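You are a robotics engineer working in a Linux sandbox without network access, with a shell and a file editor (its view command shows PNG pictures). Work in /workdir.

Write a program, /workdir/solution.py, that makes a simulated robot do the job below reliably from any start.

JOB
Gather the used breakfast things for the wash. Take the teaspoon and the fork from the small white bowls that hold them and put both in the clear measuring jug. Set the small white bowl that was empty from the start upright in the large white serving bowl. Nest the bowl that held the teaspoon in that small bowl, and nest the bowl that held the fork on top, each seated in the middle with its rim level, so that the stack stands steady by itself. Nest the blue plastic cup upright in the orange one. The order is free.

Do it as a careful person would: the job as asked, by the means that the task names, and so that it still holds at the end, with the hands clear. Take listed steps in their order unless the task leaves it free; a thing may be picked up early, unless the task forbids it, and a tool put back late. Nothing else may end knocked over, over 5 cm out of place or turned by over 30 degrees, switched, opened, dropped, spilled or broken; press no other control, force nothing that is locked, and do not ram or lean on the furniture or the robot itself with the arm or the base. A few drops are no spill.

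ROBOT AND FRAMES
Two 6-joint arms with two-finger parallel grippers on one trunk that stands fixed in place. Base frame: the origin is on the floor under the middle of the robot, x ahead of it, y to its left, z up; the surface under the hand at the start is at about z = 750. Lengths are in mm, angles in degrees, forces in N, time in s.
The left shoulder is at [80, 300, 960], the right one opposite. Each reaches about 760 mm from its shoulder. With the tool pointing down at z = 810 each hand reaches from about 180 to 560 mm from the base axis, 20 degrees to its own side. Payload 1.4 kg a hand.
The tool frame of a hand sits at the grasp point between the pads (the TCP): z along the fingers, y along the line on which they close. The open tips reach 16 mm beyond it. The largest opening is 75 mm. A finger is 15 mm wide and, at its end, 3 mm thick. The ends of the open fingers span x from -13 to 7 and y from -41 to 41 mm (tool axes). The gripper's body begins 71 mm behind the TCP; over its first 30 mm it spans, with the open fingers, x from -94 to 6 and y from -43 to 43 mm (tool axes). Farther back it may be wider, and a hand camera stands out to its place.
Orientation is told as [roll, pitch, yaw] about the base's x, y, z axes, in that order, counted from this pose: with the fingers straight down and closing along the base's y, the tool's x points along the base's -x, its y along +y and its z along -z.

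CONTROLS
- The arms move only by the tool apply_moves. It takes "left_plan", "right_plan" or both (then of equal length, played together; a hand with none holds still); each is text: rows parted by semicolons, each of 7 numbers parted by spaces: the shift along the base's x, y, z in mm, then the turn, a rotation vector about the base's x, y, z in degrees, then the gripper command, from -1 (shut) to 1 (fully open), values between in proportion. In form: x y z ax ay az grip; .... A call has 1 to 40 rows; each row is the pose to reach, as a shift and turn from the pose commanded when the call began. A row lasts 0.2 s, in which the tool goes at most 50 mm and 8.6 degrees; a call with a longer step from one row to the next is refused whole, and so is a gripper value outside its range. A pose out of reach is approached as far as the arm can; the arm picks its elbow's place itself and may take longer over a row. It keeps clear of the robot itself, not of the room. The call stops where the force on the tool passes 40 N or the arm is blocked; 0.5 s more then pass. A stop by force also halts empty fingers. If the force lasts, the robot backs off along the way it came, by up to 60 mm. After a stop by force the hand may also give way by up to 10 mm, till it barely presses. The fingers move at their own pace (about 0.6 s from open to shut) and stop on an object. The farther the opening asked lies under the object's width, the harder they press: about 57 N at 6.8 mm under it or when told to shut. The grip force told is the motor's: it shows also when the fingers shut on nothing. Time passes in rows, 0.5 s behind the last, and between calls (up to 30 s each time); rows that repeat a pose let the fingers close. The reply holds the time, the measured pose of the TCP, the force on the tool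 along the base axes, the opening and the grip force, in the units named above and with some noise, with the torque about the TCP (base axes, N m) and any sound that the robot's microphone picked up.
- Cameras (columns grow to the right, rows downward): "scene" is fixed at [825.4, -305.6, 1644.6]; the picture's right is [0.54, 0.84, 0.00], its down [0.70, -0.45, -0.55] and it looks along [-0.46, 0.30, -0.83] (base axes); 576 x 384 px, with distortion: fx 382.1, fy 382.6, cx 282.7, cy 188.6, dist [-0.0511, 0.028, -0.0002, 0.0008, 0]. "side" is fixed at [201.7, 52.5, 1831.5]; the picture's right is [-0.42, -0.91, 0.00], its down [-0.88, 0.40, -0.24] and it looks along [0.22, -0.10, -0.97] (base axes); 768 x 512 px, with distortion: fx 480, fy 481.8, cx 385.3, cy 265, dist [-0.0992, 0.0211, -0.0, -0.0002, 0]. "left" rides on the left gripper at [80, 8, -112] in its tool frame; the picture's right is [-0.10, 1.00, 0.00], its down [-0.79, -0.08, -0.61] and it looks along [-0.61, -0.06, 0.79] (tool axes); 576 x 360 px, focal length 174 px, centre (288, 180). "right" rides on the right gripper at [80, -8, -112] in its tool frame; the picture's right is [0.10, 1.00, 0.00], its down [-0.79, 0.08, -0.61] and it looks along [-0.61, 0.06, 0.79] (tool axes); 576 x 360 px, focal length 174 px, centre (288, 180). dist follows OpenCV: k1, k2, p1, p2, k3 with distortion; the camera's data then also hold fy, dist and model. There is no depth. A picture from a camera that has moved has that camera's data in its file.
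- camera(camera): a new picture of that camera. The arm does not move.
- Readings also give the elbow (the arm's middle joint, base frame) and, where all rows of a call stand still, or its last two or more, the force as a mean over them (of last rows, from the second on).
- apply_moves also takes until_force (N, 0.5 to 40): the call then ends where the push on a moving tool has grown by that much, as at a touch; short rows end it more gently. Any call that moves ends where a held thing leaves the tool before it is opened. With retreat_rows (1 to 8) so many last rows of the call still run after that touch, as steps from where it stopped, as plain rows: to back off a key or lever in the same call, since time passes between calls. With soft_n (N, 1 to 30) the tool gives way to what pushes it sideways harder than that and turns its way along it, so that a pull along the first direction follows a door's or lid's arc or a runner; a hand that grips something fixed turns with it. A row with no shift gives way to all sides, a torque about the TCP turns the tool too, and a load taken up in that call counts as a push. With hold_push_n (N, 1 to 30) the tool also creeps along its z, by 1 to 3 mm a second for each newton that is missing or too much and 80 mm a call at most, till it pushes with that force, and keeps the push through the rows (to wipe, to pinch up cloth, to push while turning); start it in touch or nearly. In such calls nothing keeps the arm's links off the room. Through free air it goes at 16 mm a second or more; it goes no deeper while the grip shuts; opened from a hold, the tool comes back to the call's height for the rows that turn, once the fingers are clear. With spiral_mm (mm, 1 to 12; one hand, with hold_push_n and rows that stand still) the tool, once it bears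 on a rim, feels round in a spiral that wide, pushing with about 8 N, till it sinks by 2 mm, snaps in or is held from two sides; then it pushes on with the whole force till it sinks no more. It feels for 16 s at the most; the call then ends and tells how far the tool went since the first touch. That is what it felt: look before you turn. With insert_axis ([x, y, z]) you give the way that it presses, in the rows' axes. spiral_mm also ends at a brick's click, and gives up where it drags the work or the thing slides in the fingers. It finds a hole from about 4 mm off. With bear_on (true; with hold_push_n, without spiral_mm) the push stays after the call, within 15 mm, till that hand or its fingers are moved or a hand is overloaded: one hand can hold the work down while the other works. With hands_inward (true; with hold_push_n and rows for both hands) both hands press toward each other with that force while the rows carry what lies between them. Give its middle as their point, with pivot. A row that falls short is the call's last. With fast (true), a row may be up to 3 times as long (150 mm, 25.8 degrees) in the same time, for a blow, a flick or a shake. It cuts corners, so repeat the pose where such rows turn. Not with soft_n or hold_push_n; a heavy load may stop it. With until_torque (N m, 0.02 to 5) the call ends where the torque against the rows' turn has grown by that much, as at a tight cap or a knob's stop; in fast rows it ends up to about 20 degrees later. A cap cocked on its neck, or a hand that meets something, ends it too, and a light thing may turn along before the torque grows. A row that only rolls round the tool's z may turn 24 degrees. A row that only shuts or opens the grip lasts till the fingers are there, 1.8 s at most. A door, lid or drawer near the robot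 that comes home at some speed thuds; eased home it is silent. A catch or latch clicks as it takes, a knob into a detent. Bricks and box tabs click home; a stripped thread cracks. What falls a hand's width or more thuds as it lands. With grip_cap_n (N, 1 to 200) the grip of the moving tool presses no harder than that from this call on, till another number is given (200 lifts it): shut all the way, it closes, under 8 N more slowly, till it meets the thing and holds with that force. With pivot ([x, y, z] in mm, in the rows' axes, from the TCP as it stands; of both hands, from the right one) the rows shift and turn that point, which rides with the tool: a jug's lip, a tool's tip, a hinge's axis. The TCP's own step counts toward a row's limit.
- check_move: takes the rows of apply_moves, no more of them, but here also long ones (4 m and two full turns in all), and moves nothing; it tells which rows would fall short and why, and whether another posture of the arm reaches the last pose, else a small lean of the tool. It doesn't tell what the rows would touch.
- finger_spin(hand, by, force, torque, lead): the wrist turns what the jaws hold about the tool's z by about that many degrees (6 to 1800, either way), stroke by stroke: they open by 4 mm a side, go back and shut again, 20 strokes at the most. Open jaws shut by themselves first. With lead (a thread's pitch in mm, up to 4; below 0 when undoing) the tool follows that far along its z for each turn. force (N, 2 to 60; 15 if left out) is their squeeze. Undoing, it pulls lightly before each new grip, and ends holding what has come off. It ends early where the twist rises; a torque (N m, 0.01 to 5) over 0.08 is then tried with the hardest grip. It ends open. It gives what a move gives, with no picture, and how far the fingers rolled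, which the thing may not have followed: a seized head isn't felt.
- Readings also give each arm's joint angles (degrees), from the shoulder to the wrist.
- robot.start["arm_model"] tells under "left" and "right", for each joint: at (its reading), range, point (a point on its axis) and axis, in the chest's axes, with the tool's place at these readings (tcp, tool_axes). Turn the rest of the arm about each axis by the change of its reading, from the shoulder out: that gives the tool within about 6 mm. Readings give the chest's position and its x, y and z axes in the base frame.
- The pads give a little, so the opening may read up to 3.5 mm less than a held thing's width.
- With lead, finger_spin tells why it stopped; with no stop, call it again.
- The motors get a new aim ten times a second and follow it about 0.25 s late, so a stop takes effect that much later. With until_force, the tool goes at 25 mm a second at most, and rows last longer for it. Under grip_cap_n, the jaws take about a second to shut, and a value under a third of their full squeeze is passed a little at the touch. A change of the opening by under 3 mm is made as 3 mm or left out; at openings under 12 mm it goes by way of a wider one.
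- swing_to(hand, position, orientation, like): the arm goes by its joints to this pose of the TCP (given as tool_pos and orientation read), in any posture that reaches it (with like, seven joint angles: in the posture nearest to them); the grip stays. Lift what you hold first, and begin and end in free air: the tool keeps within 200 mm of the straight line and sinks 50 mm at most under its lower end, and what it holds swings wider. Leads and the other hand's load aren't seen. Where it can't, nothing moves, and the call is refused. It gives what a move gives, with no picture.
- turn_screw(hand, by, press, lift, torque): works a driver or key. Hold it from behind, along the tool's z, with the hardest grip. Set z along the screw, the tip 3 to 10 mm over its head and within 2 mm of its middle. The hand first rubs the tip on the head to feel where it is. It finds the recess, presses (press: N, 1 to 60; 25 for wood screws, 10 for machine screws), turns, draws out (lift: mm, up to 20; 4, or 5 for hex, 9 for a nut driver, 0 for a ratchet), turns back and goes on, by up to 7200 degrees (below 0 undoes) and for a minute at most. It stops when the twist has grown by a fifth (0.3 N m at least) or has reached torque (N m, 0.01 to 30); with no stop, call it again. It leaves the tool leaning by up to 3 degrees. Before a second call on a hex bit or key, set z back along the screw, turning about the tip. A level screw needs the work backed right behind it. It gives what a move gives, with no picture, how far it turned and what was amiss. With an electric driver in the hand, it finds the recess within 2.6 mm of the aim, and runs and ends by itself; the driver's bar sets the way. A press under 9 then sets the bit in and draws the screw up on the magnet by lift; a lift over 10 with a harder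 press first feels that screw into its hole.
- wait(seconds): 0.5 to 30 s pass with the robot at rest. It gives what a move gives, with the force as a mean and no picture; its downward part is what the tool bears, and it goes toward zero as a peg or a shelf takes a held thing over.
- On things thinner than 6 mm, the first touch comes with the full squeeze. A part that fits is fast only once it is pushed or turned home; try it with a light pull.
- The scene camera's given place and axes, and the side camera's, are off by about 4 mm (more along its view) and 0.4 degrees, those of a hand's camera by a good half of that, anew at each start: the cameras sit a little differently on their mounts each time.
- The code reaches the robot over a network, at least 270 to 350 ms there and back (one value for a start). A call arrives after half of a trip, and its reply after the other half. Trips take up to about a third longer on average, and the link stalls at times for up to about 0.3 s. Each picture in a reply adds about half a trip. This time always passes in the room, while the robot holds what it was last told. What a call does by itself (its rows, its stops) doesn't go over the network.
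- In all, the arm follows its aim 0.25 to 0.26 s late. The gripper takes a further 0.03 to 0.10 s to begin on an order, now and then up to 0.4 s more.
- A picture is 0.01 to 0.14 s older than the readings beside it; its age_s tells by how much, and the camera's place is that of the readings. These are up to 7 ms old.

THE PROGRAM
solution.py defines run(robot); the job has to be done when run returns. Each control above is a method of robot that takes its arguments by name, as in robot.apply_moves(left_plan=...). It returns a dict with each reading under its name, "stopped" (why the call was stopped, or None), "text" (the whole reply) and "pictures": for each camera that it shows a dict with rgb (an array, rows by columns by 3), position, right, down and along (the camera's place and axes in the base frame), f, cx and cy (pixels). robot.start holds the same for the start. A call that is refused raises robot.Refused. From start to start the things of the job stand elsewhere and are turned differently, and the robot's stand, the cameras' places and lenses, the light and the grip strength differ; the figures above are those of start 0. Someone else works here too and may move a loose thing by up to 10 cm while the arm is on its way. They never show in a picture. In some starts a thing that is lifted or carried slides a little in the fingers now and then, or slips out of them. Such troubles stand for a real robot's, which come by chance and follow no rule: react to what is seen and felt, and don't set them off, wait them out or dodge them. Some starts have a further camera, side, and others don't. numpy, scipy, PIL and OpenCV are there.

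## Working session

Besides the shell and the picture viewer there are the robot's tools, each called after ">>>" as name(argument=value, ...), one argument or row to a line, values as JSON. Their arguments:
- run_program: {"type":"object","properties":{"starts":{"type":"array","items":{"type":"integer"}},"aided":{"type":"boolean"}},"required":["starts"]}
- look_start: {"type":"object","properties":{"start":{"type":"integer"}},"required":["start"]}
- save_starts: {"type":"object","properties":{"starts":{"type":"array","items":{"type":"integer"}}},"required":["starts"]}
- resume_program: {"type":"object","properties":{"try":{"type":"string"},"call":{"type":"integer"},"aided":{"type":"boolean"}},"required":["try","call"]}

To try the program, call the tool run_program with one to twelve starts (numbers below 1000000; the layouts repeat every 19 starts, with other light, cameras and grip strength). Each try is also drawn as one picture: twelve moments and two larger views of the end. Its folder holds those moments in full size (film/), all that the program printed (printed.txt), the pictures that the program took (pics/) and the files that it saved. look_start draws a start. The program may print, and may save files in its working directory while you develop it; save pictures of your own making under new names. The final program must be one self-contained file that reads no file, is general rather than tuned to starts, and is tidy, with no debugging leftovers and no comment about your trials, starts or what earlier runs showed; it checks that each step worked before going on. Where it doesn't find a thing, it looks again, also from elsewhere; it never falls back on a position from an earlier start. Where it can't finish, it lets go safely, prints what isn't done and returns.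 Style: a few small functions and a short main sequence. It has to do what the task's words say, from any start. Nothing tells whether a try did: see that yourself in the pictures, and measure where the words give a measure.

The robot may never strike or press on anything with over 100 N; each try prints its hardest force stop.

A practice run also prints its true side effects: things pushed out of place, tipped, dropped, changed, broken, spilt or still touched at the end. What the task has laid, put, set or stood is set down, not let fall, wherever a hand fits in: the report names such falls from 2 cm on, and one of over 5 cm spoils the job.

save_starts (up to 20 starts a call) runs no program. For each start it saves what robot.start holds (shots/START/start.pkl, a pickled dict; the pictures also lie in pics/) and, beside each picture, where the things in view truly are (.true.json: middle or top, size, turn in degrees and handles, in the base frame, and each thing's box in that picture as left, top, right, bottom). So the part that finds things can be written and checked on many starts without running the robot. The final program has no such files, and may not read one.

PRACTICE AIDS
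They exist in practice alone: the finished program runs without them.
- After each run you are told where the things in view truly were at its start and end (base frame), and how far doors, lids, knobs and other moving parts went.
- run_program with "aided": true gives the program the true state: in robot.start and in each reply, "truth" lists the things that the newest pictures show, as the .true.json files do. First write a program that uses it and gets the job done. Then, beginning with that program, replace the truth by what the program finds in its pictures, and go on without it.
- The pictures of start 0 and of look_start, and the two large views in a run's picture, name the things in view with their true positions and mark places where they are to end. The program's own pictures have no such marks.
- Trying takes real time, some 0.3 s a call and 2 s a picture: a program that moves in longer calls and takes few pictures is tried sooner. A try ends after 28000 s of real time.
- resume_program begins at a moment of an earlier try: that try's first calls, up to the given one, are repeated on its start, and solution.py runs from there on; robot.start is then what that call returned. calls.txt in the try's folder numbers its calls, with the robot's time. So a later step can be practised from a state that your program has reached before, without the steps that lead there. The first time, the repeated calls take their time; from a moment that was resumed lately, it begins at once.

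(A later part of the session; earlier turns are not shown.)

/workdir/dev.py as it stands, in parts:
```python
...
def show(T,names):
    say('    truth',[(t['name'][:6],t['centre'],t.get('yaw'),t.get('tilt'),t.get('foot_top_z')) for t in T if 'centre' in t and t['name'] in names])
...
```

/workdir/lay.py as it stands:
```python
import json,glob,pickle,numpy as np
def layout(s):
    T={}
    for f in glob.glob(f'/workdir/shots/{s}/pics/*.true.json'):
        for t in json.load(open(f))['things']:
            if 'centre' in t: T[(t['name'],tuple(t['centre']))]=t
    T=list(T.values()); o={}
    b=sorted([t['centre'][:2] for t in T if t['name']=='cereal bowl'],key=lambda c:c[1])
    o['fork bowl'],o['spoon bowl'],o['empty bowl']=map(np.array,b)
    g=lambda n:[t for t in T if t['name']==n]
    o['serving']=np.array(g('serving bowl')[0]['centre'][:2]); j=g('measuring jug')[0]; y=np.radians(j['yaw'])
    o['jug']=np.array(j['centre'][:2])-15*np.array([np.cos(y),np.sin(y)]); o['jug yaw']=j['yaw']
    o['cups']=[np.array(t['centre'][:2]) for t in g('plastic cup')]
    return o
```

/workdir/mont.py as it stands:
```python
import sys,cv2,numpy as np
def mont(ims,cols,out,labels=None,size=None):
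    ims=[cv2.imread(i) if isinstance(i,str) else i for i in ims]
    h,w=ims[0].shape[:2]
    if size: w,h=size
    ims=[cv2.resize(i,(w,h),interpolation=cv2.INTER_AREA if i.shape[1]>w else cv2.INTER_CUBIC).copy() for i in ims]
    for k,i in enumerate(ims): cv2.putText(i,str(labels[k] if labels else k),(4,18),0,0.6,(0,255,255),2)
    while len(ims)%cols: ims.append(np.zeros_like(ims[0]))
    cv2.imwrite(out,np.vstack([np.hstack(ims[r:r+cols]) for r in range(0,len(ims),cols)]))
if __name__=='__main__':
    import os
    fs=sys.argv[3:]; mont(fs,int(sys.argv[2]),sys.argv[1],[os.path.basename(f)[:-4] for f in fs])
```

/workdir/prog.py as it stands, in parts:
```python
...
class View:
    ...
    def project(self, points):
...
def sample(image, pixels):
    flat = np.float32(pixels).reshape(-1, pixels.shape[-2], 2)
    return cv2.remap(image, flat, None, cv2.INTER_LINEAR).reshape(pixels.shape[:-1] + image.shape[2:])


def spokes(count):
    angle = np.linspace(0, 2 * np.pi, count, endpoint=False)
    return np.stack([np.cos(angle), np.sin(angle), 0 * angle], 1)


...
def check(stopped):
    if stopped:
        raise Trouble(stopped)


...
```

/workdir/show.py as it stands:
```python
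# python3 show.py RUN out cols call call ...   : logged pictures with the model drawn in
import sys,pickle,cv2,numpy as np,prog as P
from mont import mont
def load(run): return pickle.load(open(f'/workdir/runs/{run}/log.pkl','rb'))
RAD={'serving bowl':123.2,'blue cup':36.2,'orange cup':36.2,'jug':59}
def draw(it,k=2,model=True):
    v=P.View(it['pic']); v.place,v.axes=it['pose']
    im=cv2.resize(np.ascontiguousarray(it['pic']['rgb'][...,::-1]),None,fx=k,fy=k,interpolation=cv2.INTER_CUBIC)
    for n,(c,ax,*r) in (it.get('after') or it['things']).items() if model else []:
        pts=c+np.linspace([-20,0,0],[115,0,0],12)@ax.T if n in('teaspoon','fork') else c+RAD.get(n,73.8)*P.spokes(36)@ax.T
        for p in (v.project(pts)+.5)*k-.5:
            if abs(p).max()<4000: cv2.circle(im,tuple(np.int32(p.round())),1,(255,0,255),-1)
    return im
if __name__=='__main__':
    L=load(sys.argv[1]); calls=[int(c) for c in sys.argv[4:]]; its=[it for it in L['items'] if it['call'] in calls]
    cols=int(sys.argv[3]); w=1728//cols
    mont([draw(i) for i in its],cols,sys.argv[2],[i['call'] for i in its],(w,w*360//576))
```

View /workdir/viz/a.png

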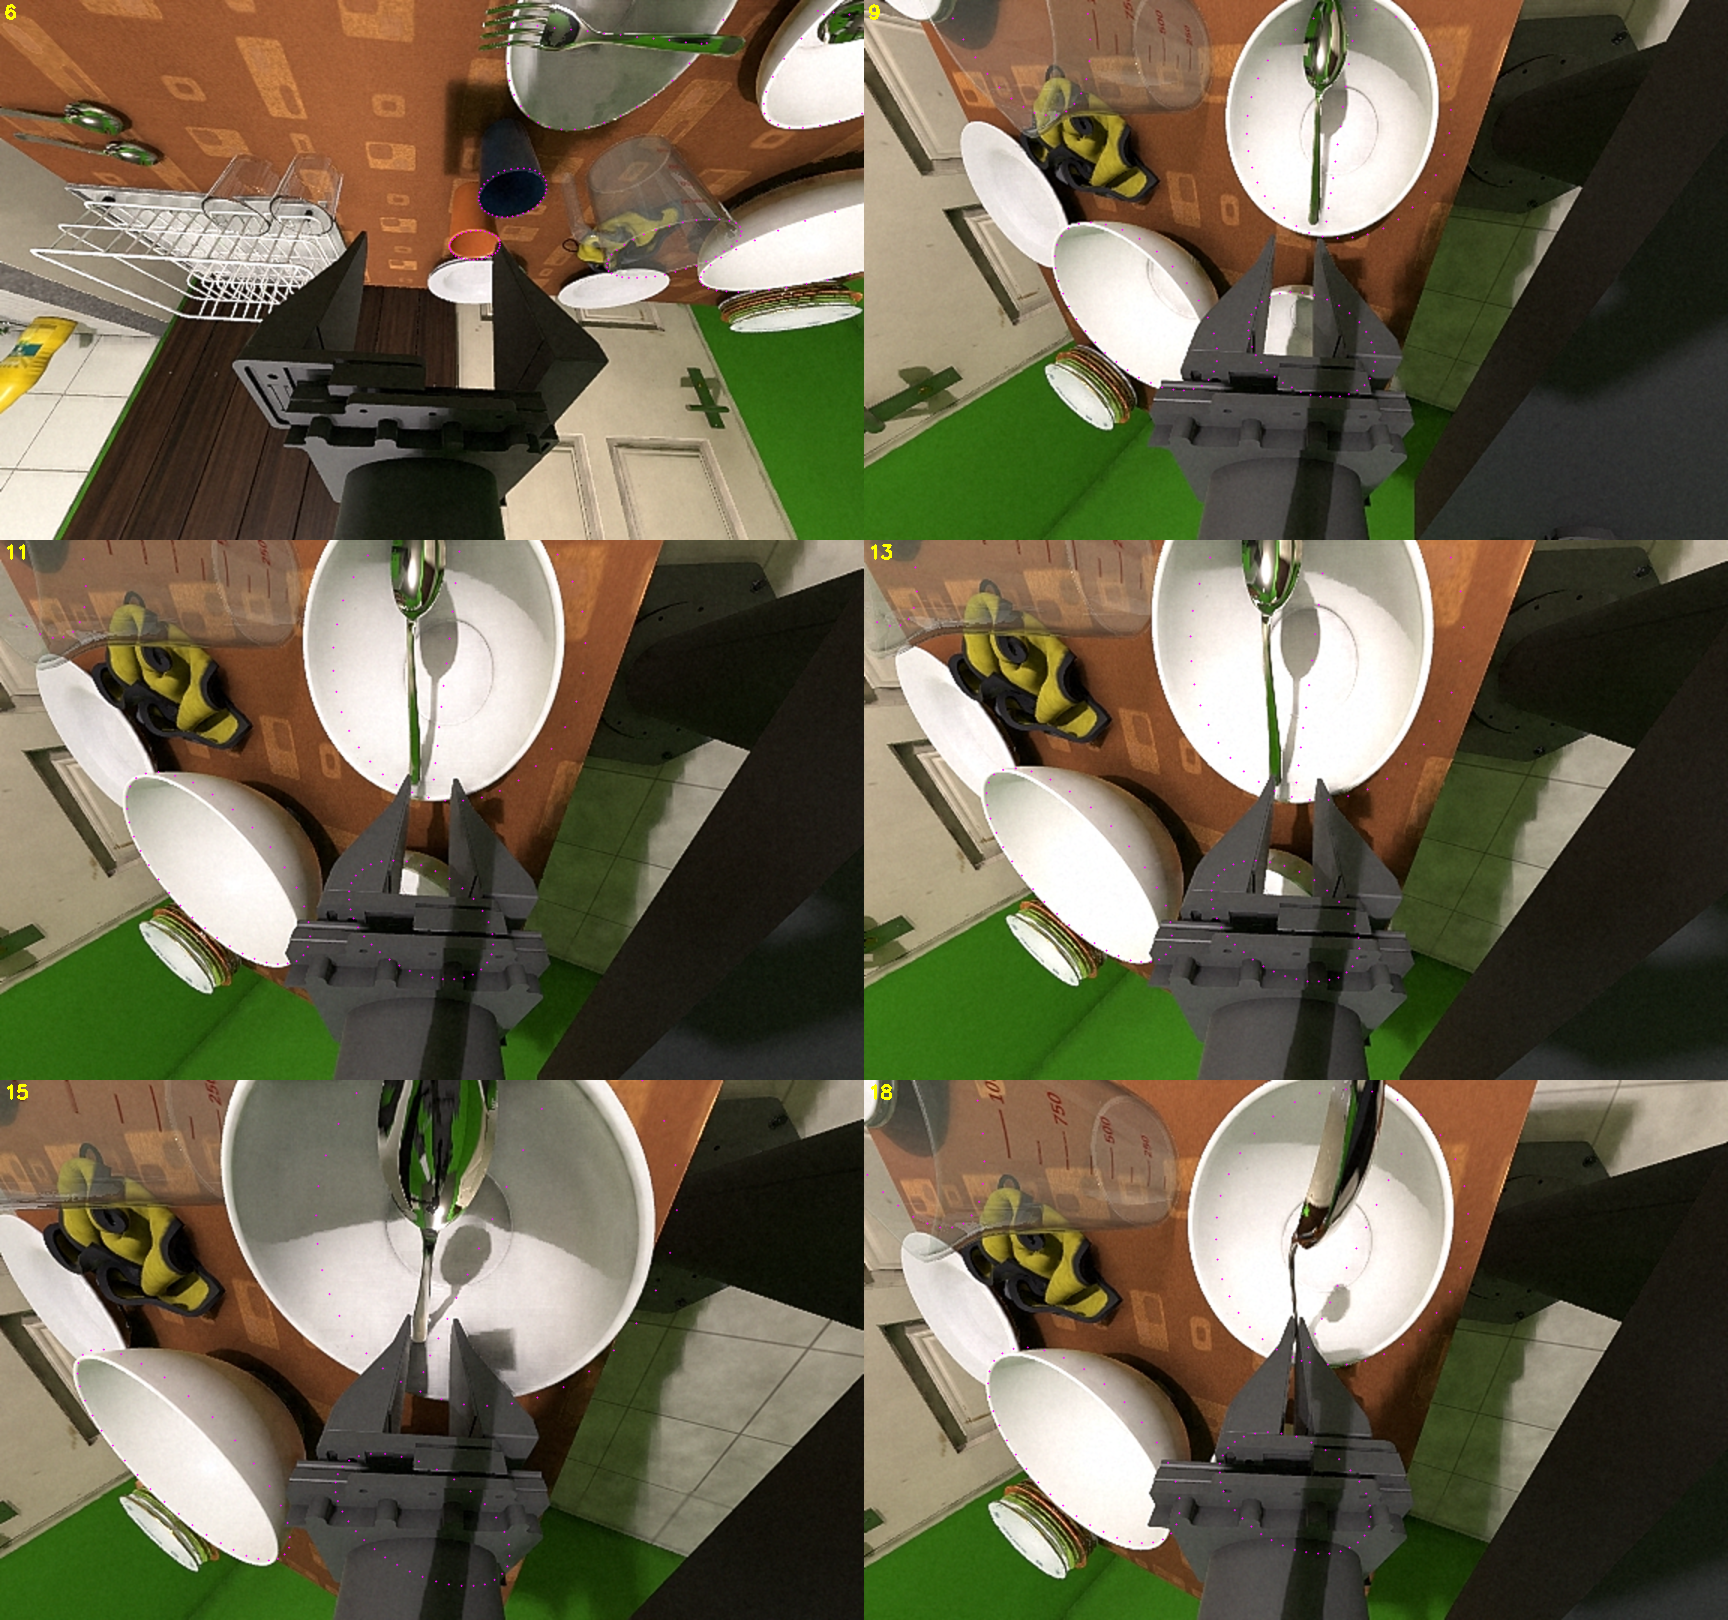

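View /workdir/viz/b.png

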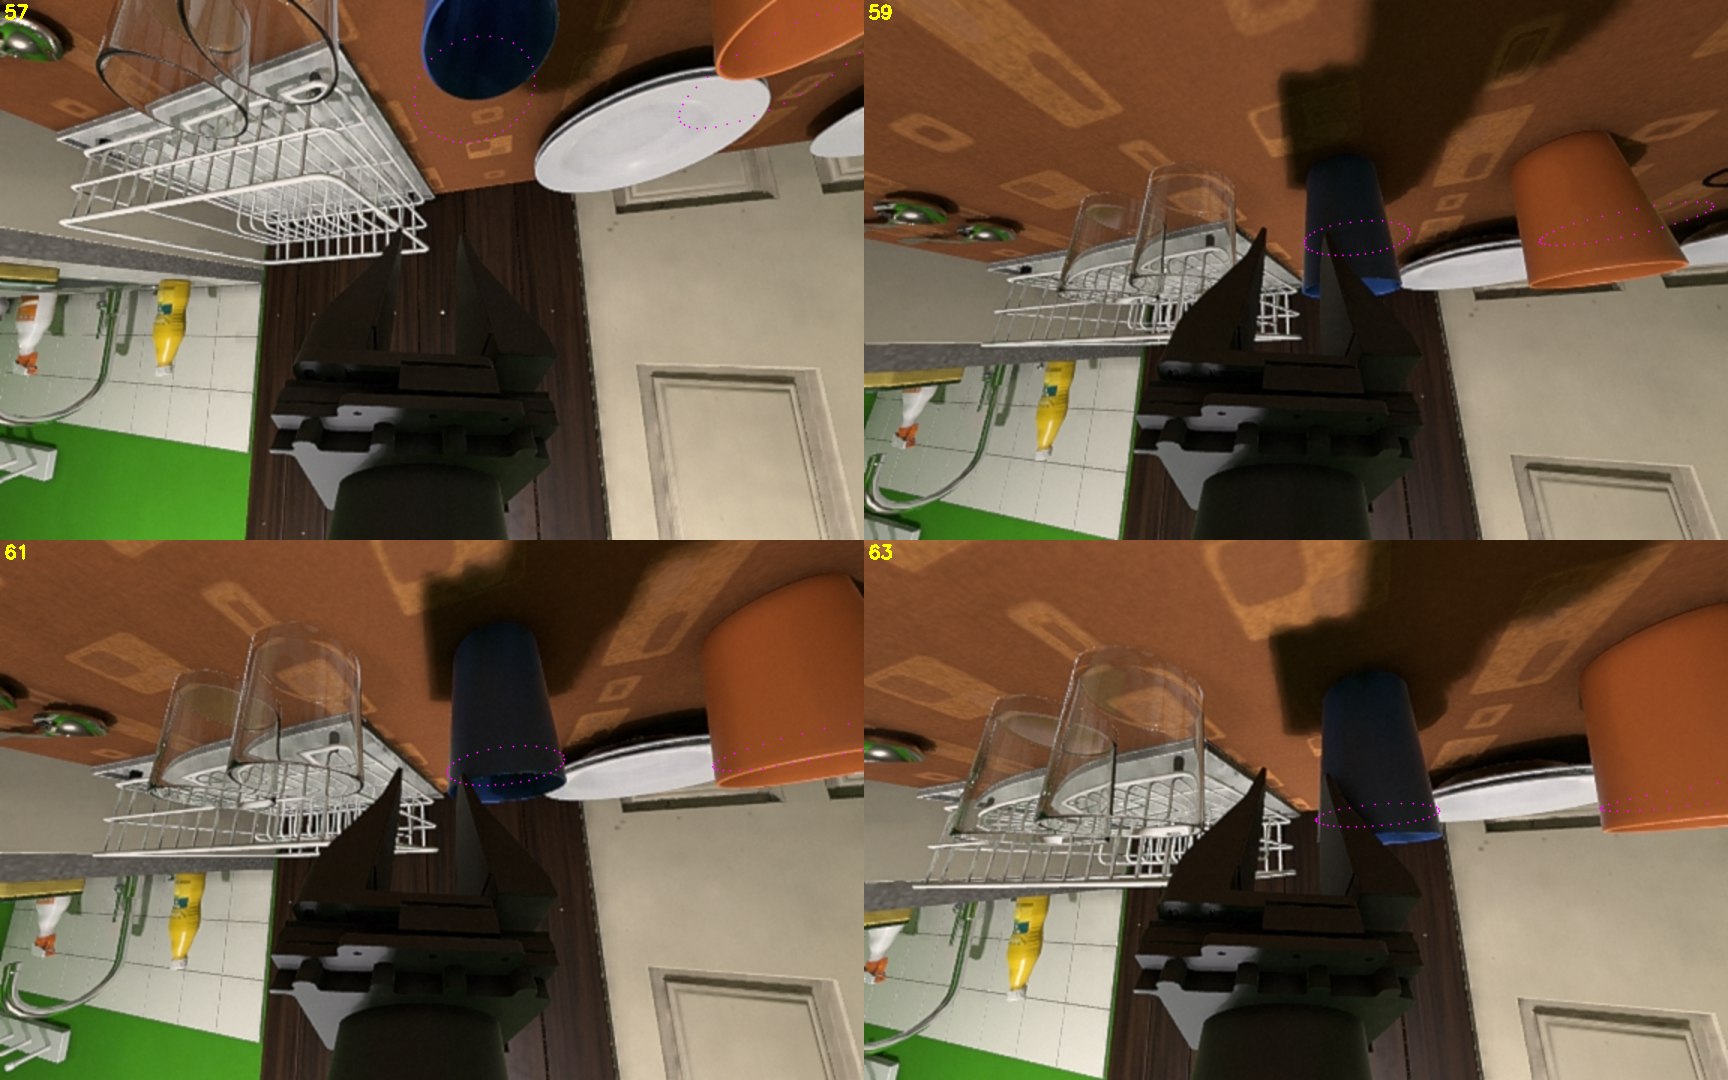

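```bash
cd /workdir
cat > an8.py <<'E'
# colour statistics of things in saved starts
import pickle,json,glob,numpy as np,prog as P,cv2
from lay import layout
np.set_printoptions(precision=2,suppress=True,linewidth=200)
rows={}
for s in range(39):
    st=pickle.load(open(f'shots/{s}/start.pkl','rb')); L=layout(s)
    print(s,np.round(st['pictures']['scene']['position']),end=' ')
    v=P.View(st['pictures']['side']); v2=P.View(st['pictures']['scene'])
    for vv in (v,v2):
        f=lambda c,z,r:np.median(P.sample(vv.rgb,vv.project(np.r_[c,z]+r*P.spokes(24))[None])[0],0).astype(int)
        cups=sorted([f(c,830,20) for c in L['cups']],key=lambda c:c[0]-c[2])
        print('|',f(L['serving'],830,70),*cups,f(L['jug'],850,30),f([300,-480],750,70),end=' ')
    print()
E
python3 an8.py
```

```text
0 [ 825. -306. 1645.] | [231 220 202] [ 5 12 21] [83 33  9] [125  87  59] [139  88  50] | [216 230 227] [ 5 16 28] [74 31  8] [106  82  60] [152  99  61] 
1 [1043.  402. 1612.] | [209 207 203] [26 47 97] [142  64  29] [117  84  65] [161 157 147] | [236 234 221] [ 9 24 56] [120  40   5] [137  99  71] [37 35 27] 
2 [ 933. -275. 1619.] | [193 191 188] [22 40 83] [118  51  23] [105  77  61] [134 100  93] | [187 185 180] [ 5 14 39] [89 27  5] [89 66 44] [132  95  54] 
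3 [ 885. -365. 1629.] | [227 222 215] [22 27 25] [155  76  36] [126  95  67] [113  87  55] | [246 239 233] [12 24 52] [131  45  12] [123  88  62] [180 110  66] 
4 [ 851. -443. 1544.] | [241 230 213] [14 22 40] [123  51  19] [141  98  74] [166 107  61] | [251 236 224] [10 20 39] [135  52  22] [125  84  61] [182 112  64] 
5 [1004. -320. 1539.] | [208 204 205] [ 5 16 40] [128  54  22] [125  86  62] [136 109  86] | [223 217 214] [ 9 21 45] [110  35   6] [112  87  60] [167 156 139] 
6 [ 926.  403. 1577.] | [207 208 206] [26 49 91] [131  66  32] [97 75 56] [137  97  72] | [211 214 213] [24 32 52] [105  37   7] [73 66 54] [50 53 42] 
7 [ 846. -432. 1547.] | [202 182 169] [18 25 37] [135  55  22] [94 64 48] [181 134 108] | [216 202 192] [ 4 11 26] [114  36   8] [104  72  53] [170 112  61] 
8 [ 864.  528. 1918.] | [245 238 231] [20 27 57] [119  41   7] [130 114 101] [161  94  57] | [238 223 209] [12 25 54] [121  38   4] [85 68 53] [100  76  50] 
9 [ 966.  976. 1589.] | [231 223 219] [ 38  55 106] [175  80  37] [118  85  68] [184 171 159] | [217 214 213] [32 38 51] [120  56  22] [120  87  65] [150 107  65] 
10 [ 958. -594. 1389.] | [208 203 193] [58 60 81] [112  38   7] [86 67 54] [138 109 108] | [254 239 223] [28 45 85] [130  48  18] [122  87  63] [174  96  54] 
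11 [1016.   67. 1665.] | [219 218 211] [31 43 80] [96 38  9] [127  93  73] [166 156 143] | [253 242 234] [10 24 55] [123  39   5] [145  98  61] [130  88  51] 
12 [ 866. -581. 1522.] | [215 206 192] [ 8 18 34] [113  43  16] [128  85  54] [165 151 129] | [249 245 250] [ 7 18 46] [149  63  25] [123  90  70] [175 157 144] 
13 [ 744.  434. 1629.] | [214 207 198] [33 35 23] [29 16  2] [76 63 51] [107  81  47] | [204 197 187] [24 30 43] [60 28  5] [74 64 49] [63 65 40] 
14 [ 924. -540. 1494.] | [211 201 194] [21 29 53] [107  40  15] [106  77  60] [162 150 137] | [248 237 236] [19 37 77] [126  51  21] [113  82  66] [166 154 142] 
15 [ 788. -405. 1708.] | [206 204 204] [20 38 81] [120  53  21] [108  80  64] [150 142 133] | [210 207 209] [33 50 93] [148  72  35] [91 66 54] [153 142 133] 
16 [ 882. -622. 1475.] | [226 222 214] [ 31  54 107] [164  77  35] [103  77  56] [0 0 0] | [250 235 223] [31 50 92] [163  77  34] [124  93  72] [186 165 143] 
17 [ 981.  101. 1686.] | [200 196 198] [16 29 60] [100  42  14] [108  79  64] [162 155 148] | [208 205 205] [ 7 19 50] [96 34  5] [107  72  47] [84 60 45] 
18 [1012.  271. 1662.] | [191 194 194] [23 44 93] [145  67  32] [101  79  58] [92 82 84] | [231 229 228] [ 7 22 56] [117  39   6] [137  91  61] [39 42 33] 
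19 [ 915.  533. 1458.] | [215 206 189] [ 4  9 18] [69 23  2] [131  92  68] [142  81  45] | [233 227 211] [14 24 35] [109  47  11] [89 74 57] [146  86  48] 
20 [1066.  575. 1437.] | [213 210 217] [ 29  52 110] [157  75  38] [96 74 60] [0 0 0] | [228 217 214] [21 31 53] [113  46  15] [98 77 65] [148 137 125] 
21 [ 868.  575. 1477.] | [192 195 191] [12 28 61] [102  40  14] [110  81  54] [121  75  44] | [175 181 177] [16 24 39] [84 39  9] [63 61 51] [106  66  38] 
22 [ 947.  -82. 1683.] | [212 207 197] [15 24 47] [111  39  10] [118  85  65] [141 119  93] | [244 241 227] [13 27 58] [124  46  10] [132  97  66] [173 106  61] 
23 [1074. -188. 1489.] | [208 206 201] [18 23 38] [90 38 18] [105  78  62] [196 197 191] | [247 248 244] [17 27 44] [124  42   7] [121  96  69] [168 103  64] 
24 [ 979. -742. 1730.] | [208 208 205] [17 27 43] [146  70  33] [98 75 60] [0 0 0] | [236 235 233] [ 8 24 54] [157  75  34] [117  93  75] [163 143 129] 
25 [ 980.  511. 1411.] | [226 214 198] [14 25 50] [107  37  12] [88 73 60] [153 115 100] | [250 236 222] [37 40 54] [130  53  13] [92 79 57] [155  93  55] 
26 [ 948. -438. 1451.] | [157 159 154] [10 19 40] [113  50  20] [90 73 51] [103  89  84] | [203 205 202] [ 4 15 30] [103  33   5] [99 77 59] [141 101  62] 
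27 [ 752.  428. 1578.] | [254 234 217] [15 27 57] [128  45  21] [100  82  67] [171  98  57] | [237 221 209] [29 31 46] [112  46  11] [76 64 46] [70 61 41] 
28 [ 835.  574. 1561.] | [250 253 246] [26 38 71] [119  51  29] [130  99  77] [181 174 157] | [231 229 217] [25 36 45] [122  54  16] [144 106  75] [155 120  79] 
29 [ 850.  438. 1570.] | [198 189 180] [15 19 40] [110  48  21] [103  74  49] [115  74  43] | [210 204 193] [ 7 19 46] [104  35   3] [65 52 37] [23 24 16] 
30 [ 917. -652. 1500.] | [205 189 178] [18 31 64] [102  32   9] [109  74  52] [167 150 131] | [218 214 202] [10 22 54] [134  61  24] [102  76  60] [151 137 117] 
31 [ 850.  389. 1678.] | [236 228 215] [30 32 37] [110  41  20] [135  97  74] [184 171 152] | [213 199 182] [ 5 14 28] [101  30   1] [112  71  45] [60 56 50] 
32 [ 741.  451. 1623.] | [207 195 181] [29 38 59] [29 11  1] [70 55 39] [133  75  41] | [231 220 203] [26 31 49] [65 30  3] [85 69 46] [115  79  44] 
33 [ 820.  394. 1669.] | [218 204 192] [19 31 59] [124  55  21] [121  90  60] [156 142 123] | [208 196 184] [ 5 18 44] [100  32   3] [117  75  48] [87 81 69] 
34 [ 973.  917. 1726.] | [219 217 214] [ 28  49 100] [157  74  33] [121  94  66] [147  96  67] | [228 224 219] [30 32 53] [112  49  13] [129  99  72] [147 107  62] 
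35 [ 832. -362. 1726.] | [204 202 212] [21 40 89] [116  49  23] [103  77  66] [167 166 166] | [207 203 210] [27 40 76] [135  59  26] [92 66 54] [152 137 131] 
36 [ 983.  123. 1679.] | [191 183 176] [21 29 51] [107  53  23] [112  83  56] [149 136 122] | [243 228 220] [10 23 53] [124  39   4] [124  77  49] [46 38 27] 
37 [ 995.  409. 1617.] | [225 218 215] [ 35  57 113] [171  82  39] [100  73  55] [0 0 0] | [217 217 211] [ 9 23 55] [111  37   5] [131  93  67] [31 31 22] 
38 [ 856. -313. 1619.] | [193 180 166] [ 4 10 19] [85 36 11] [133  93  68] [143  81  44] | [243 213 192] [ 8 15 24] [84 29  5] [123  78  49] [171  91  49] 
```

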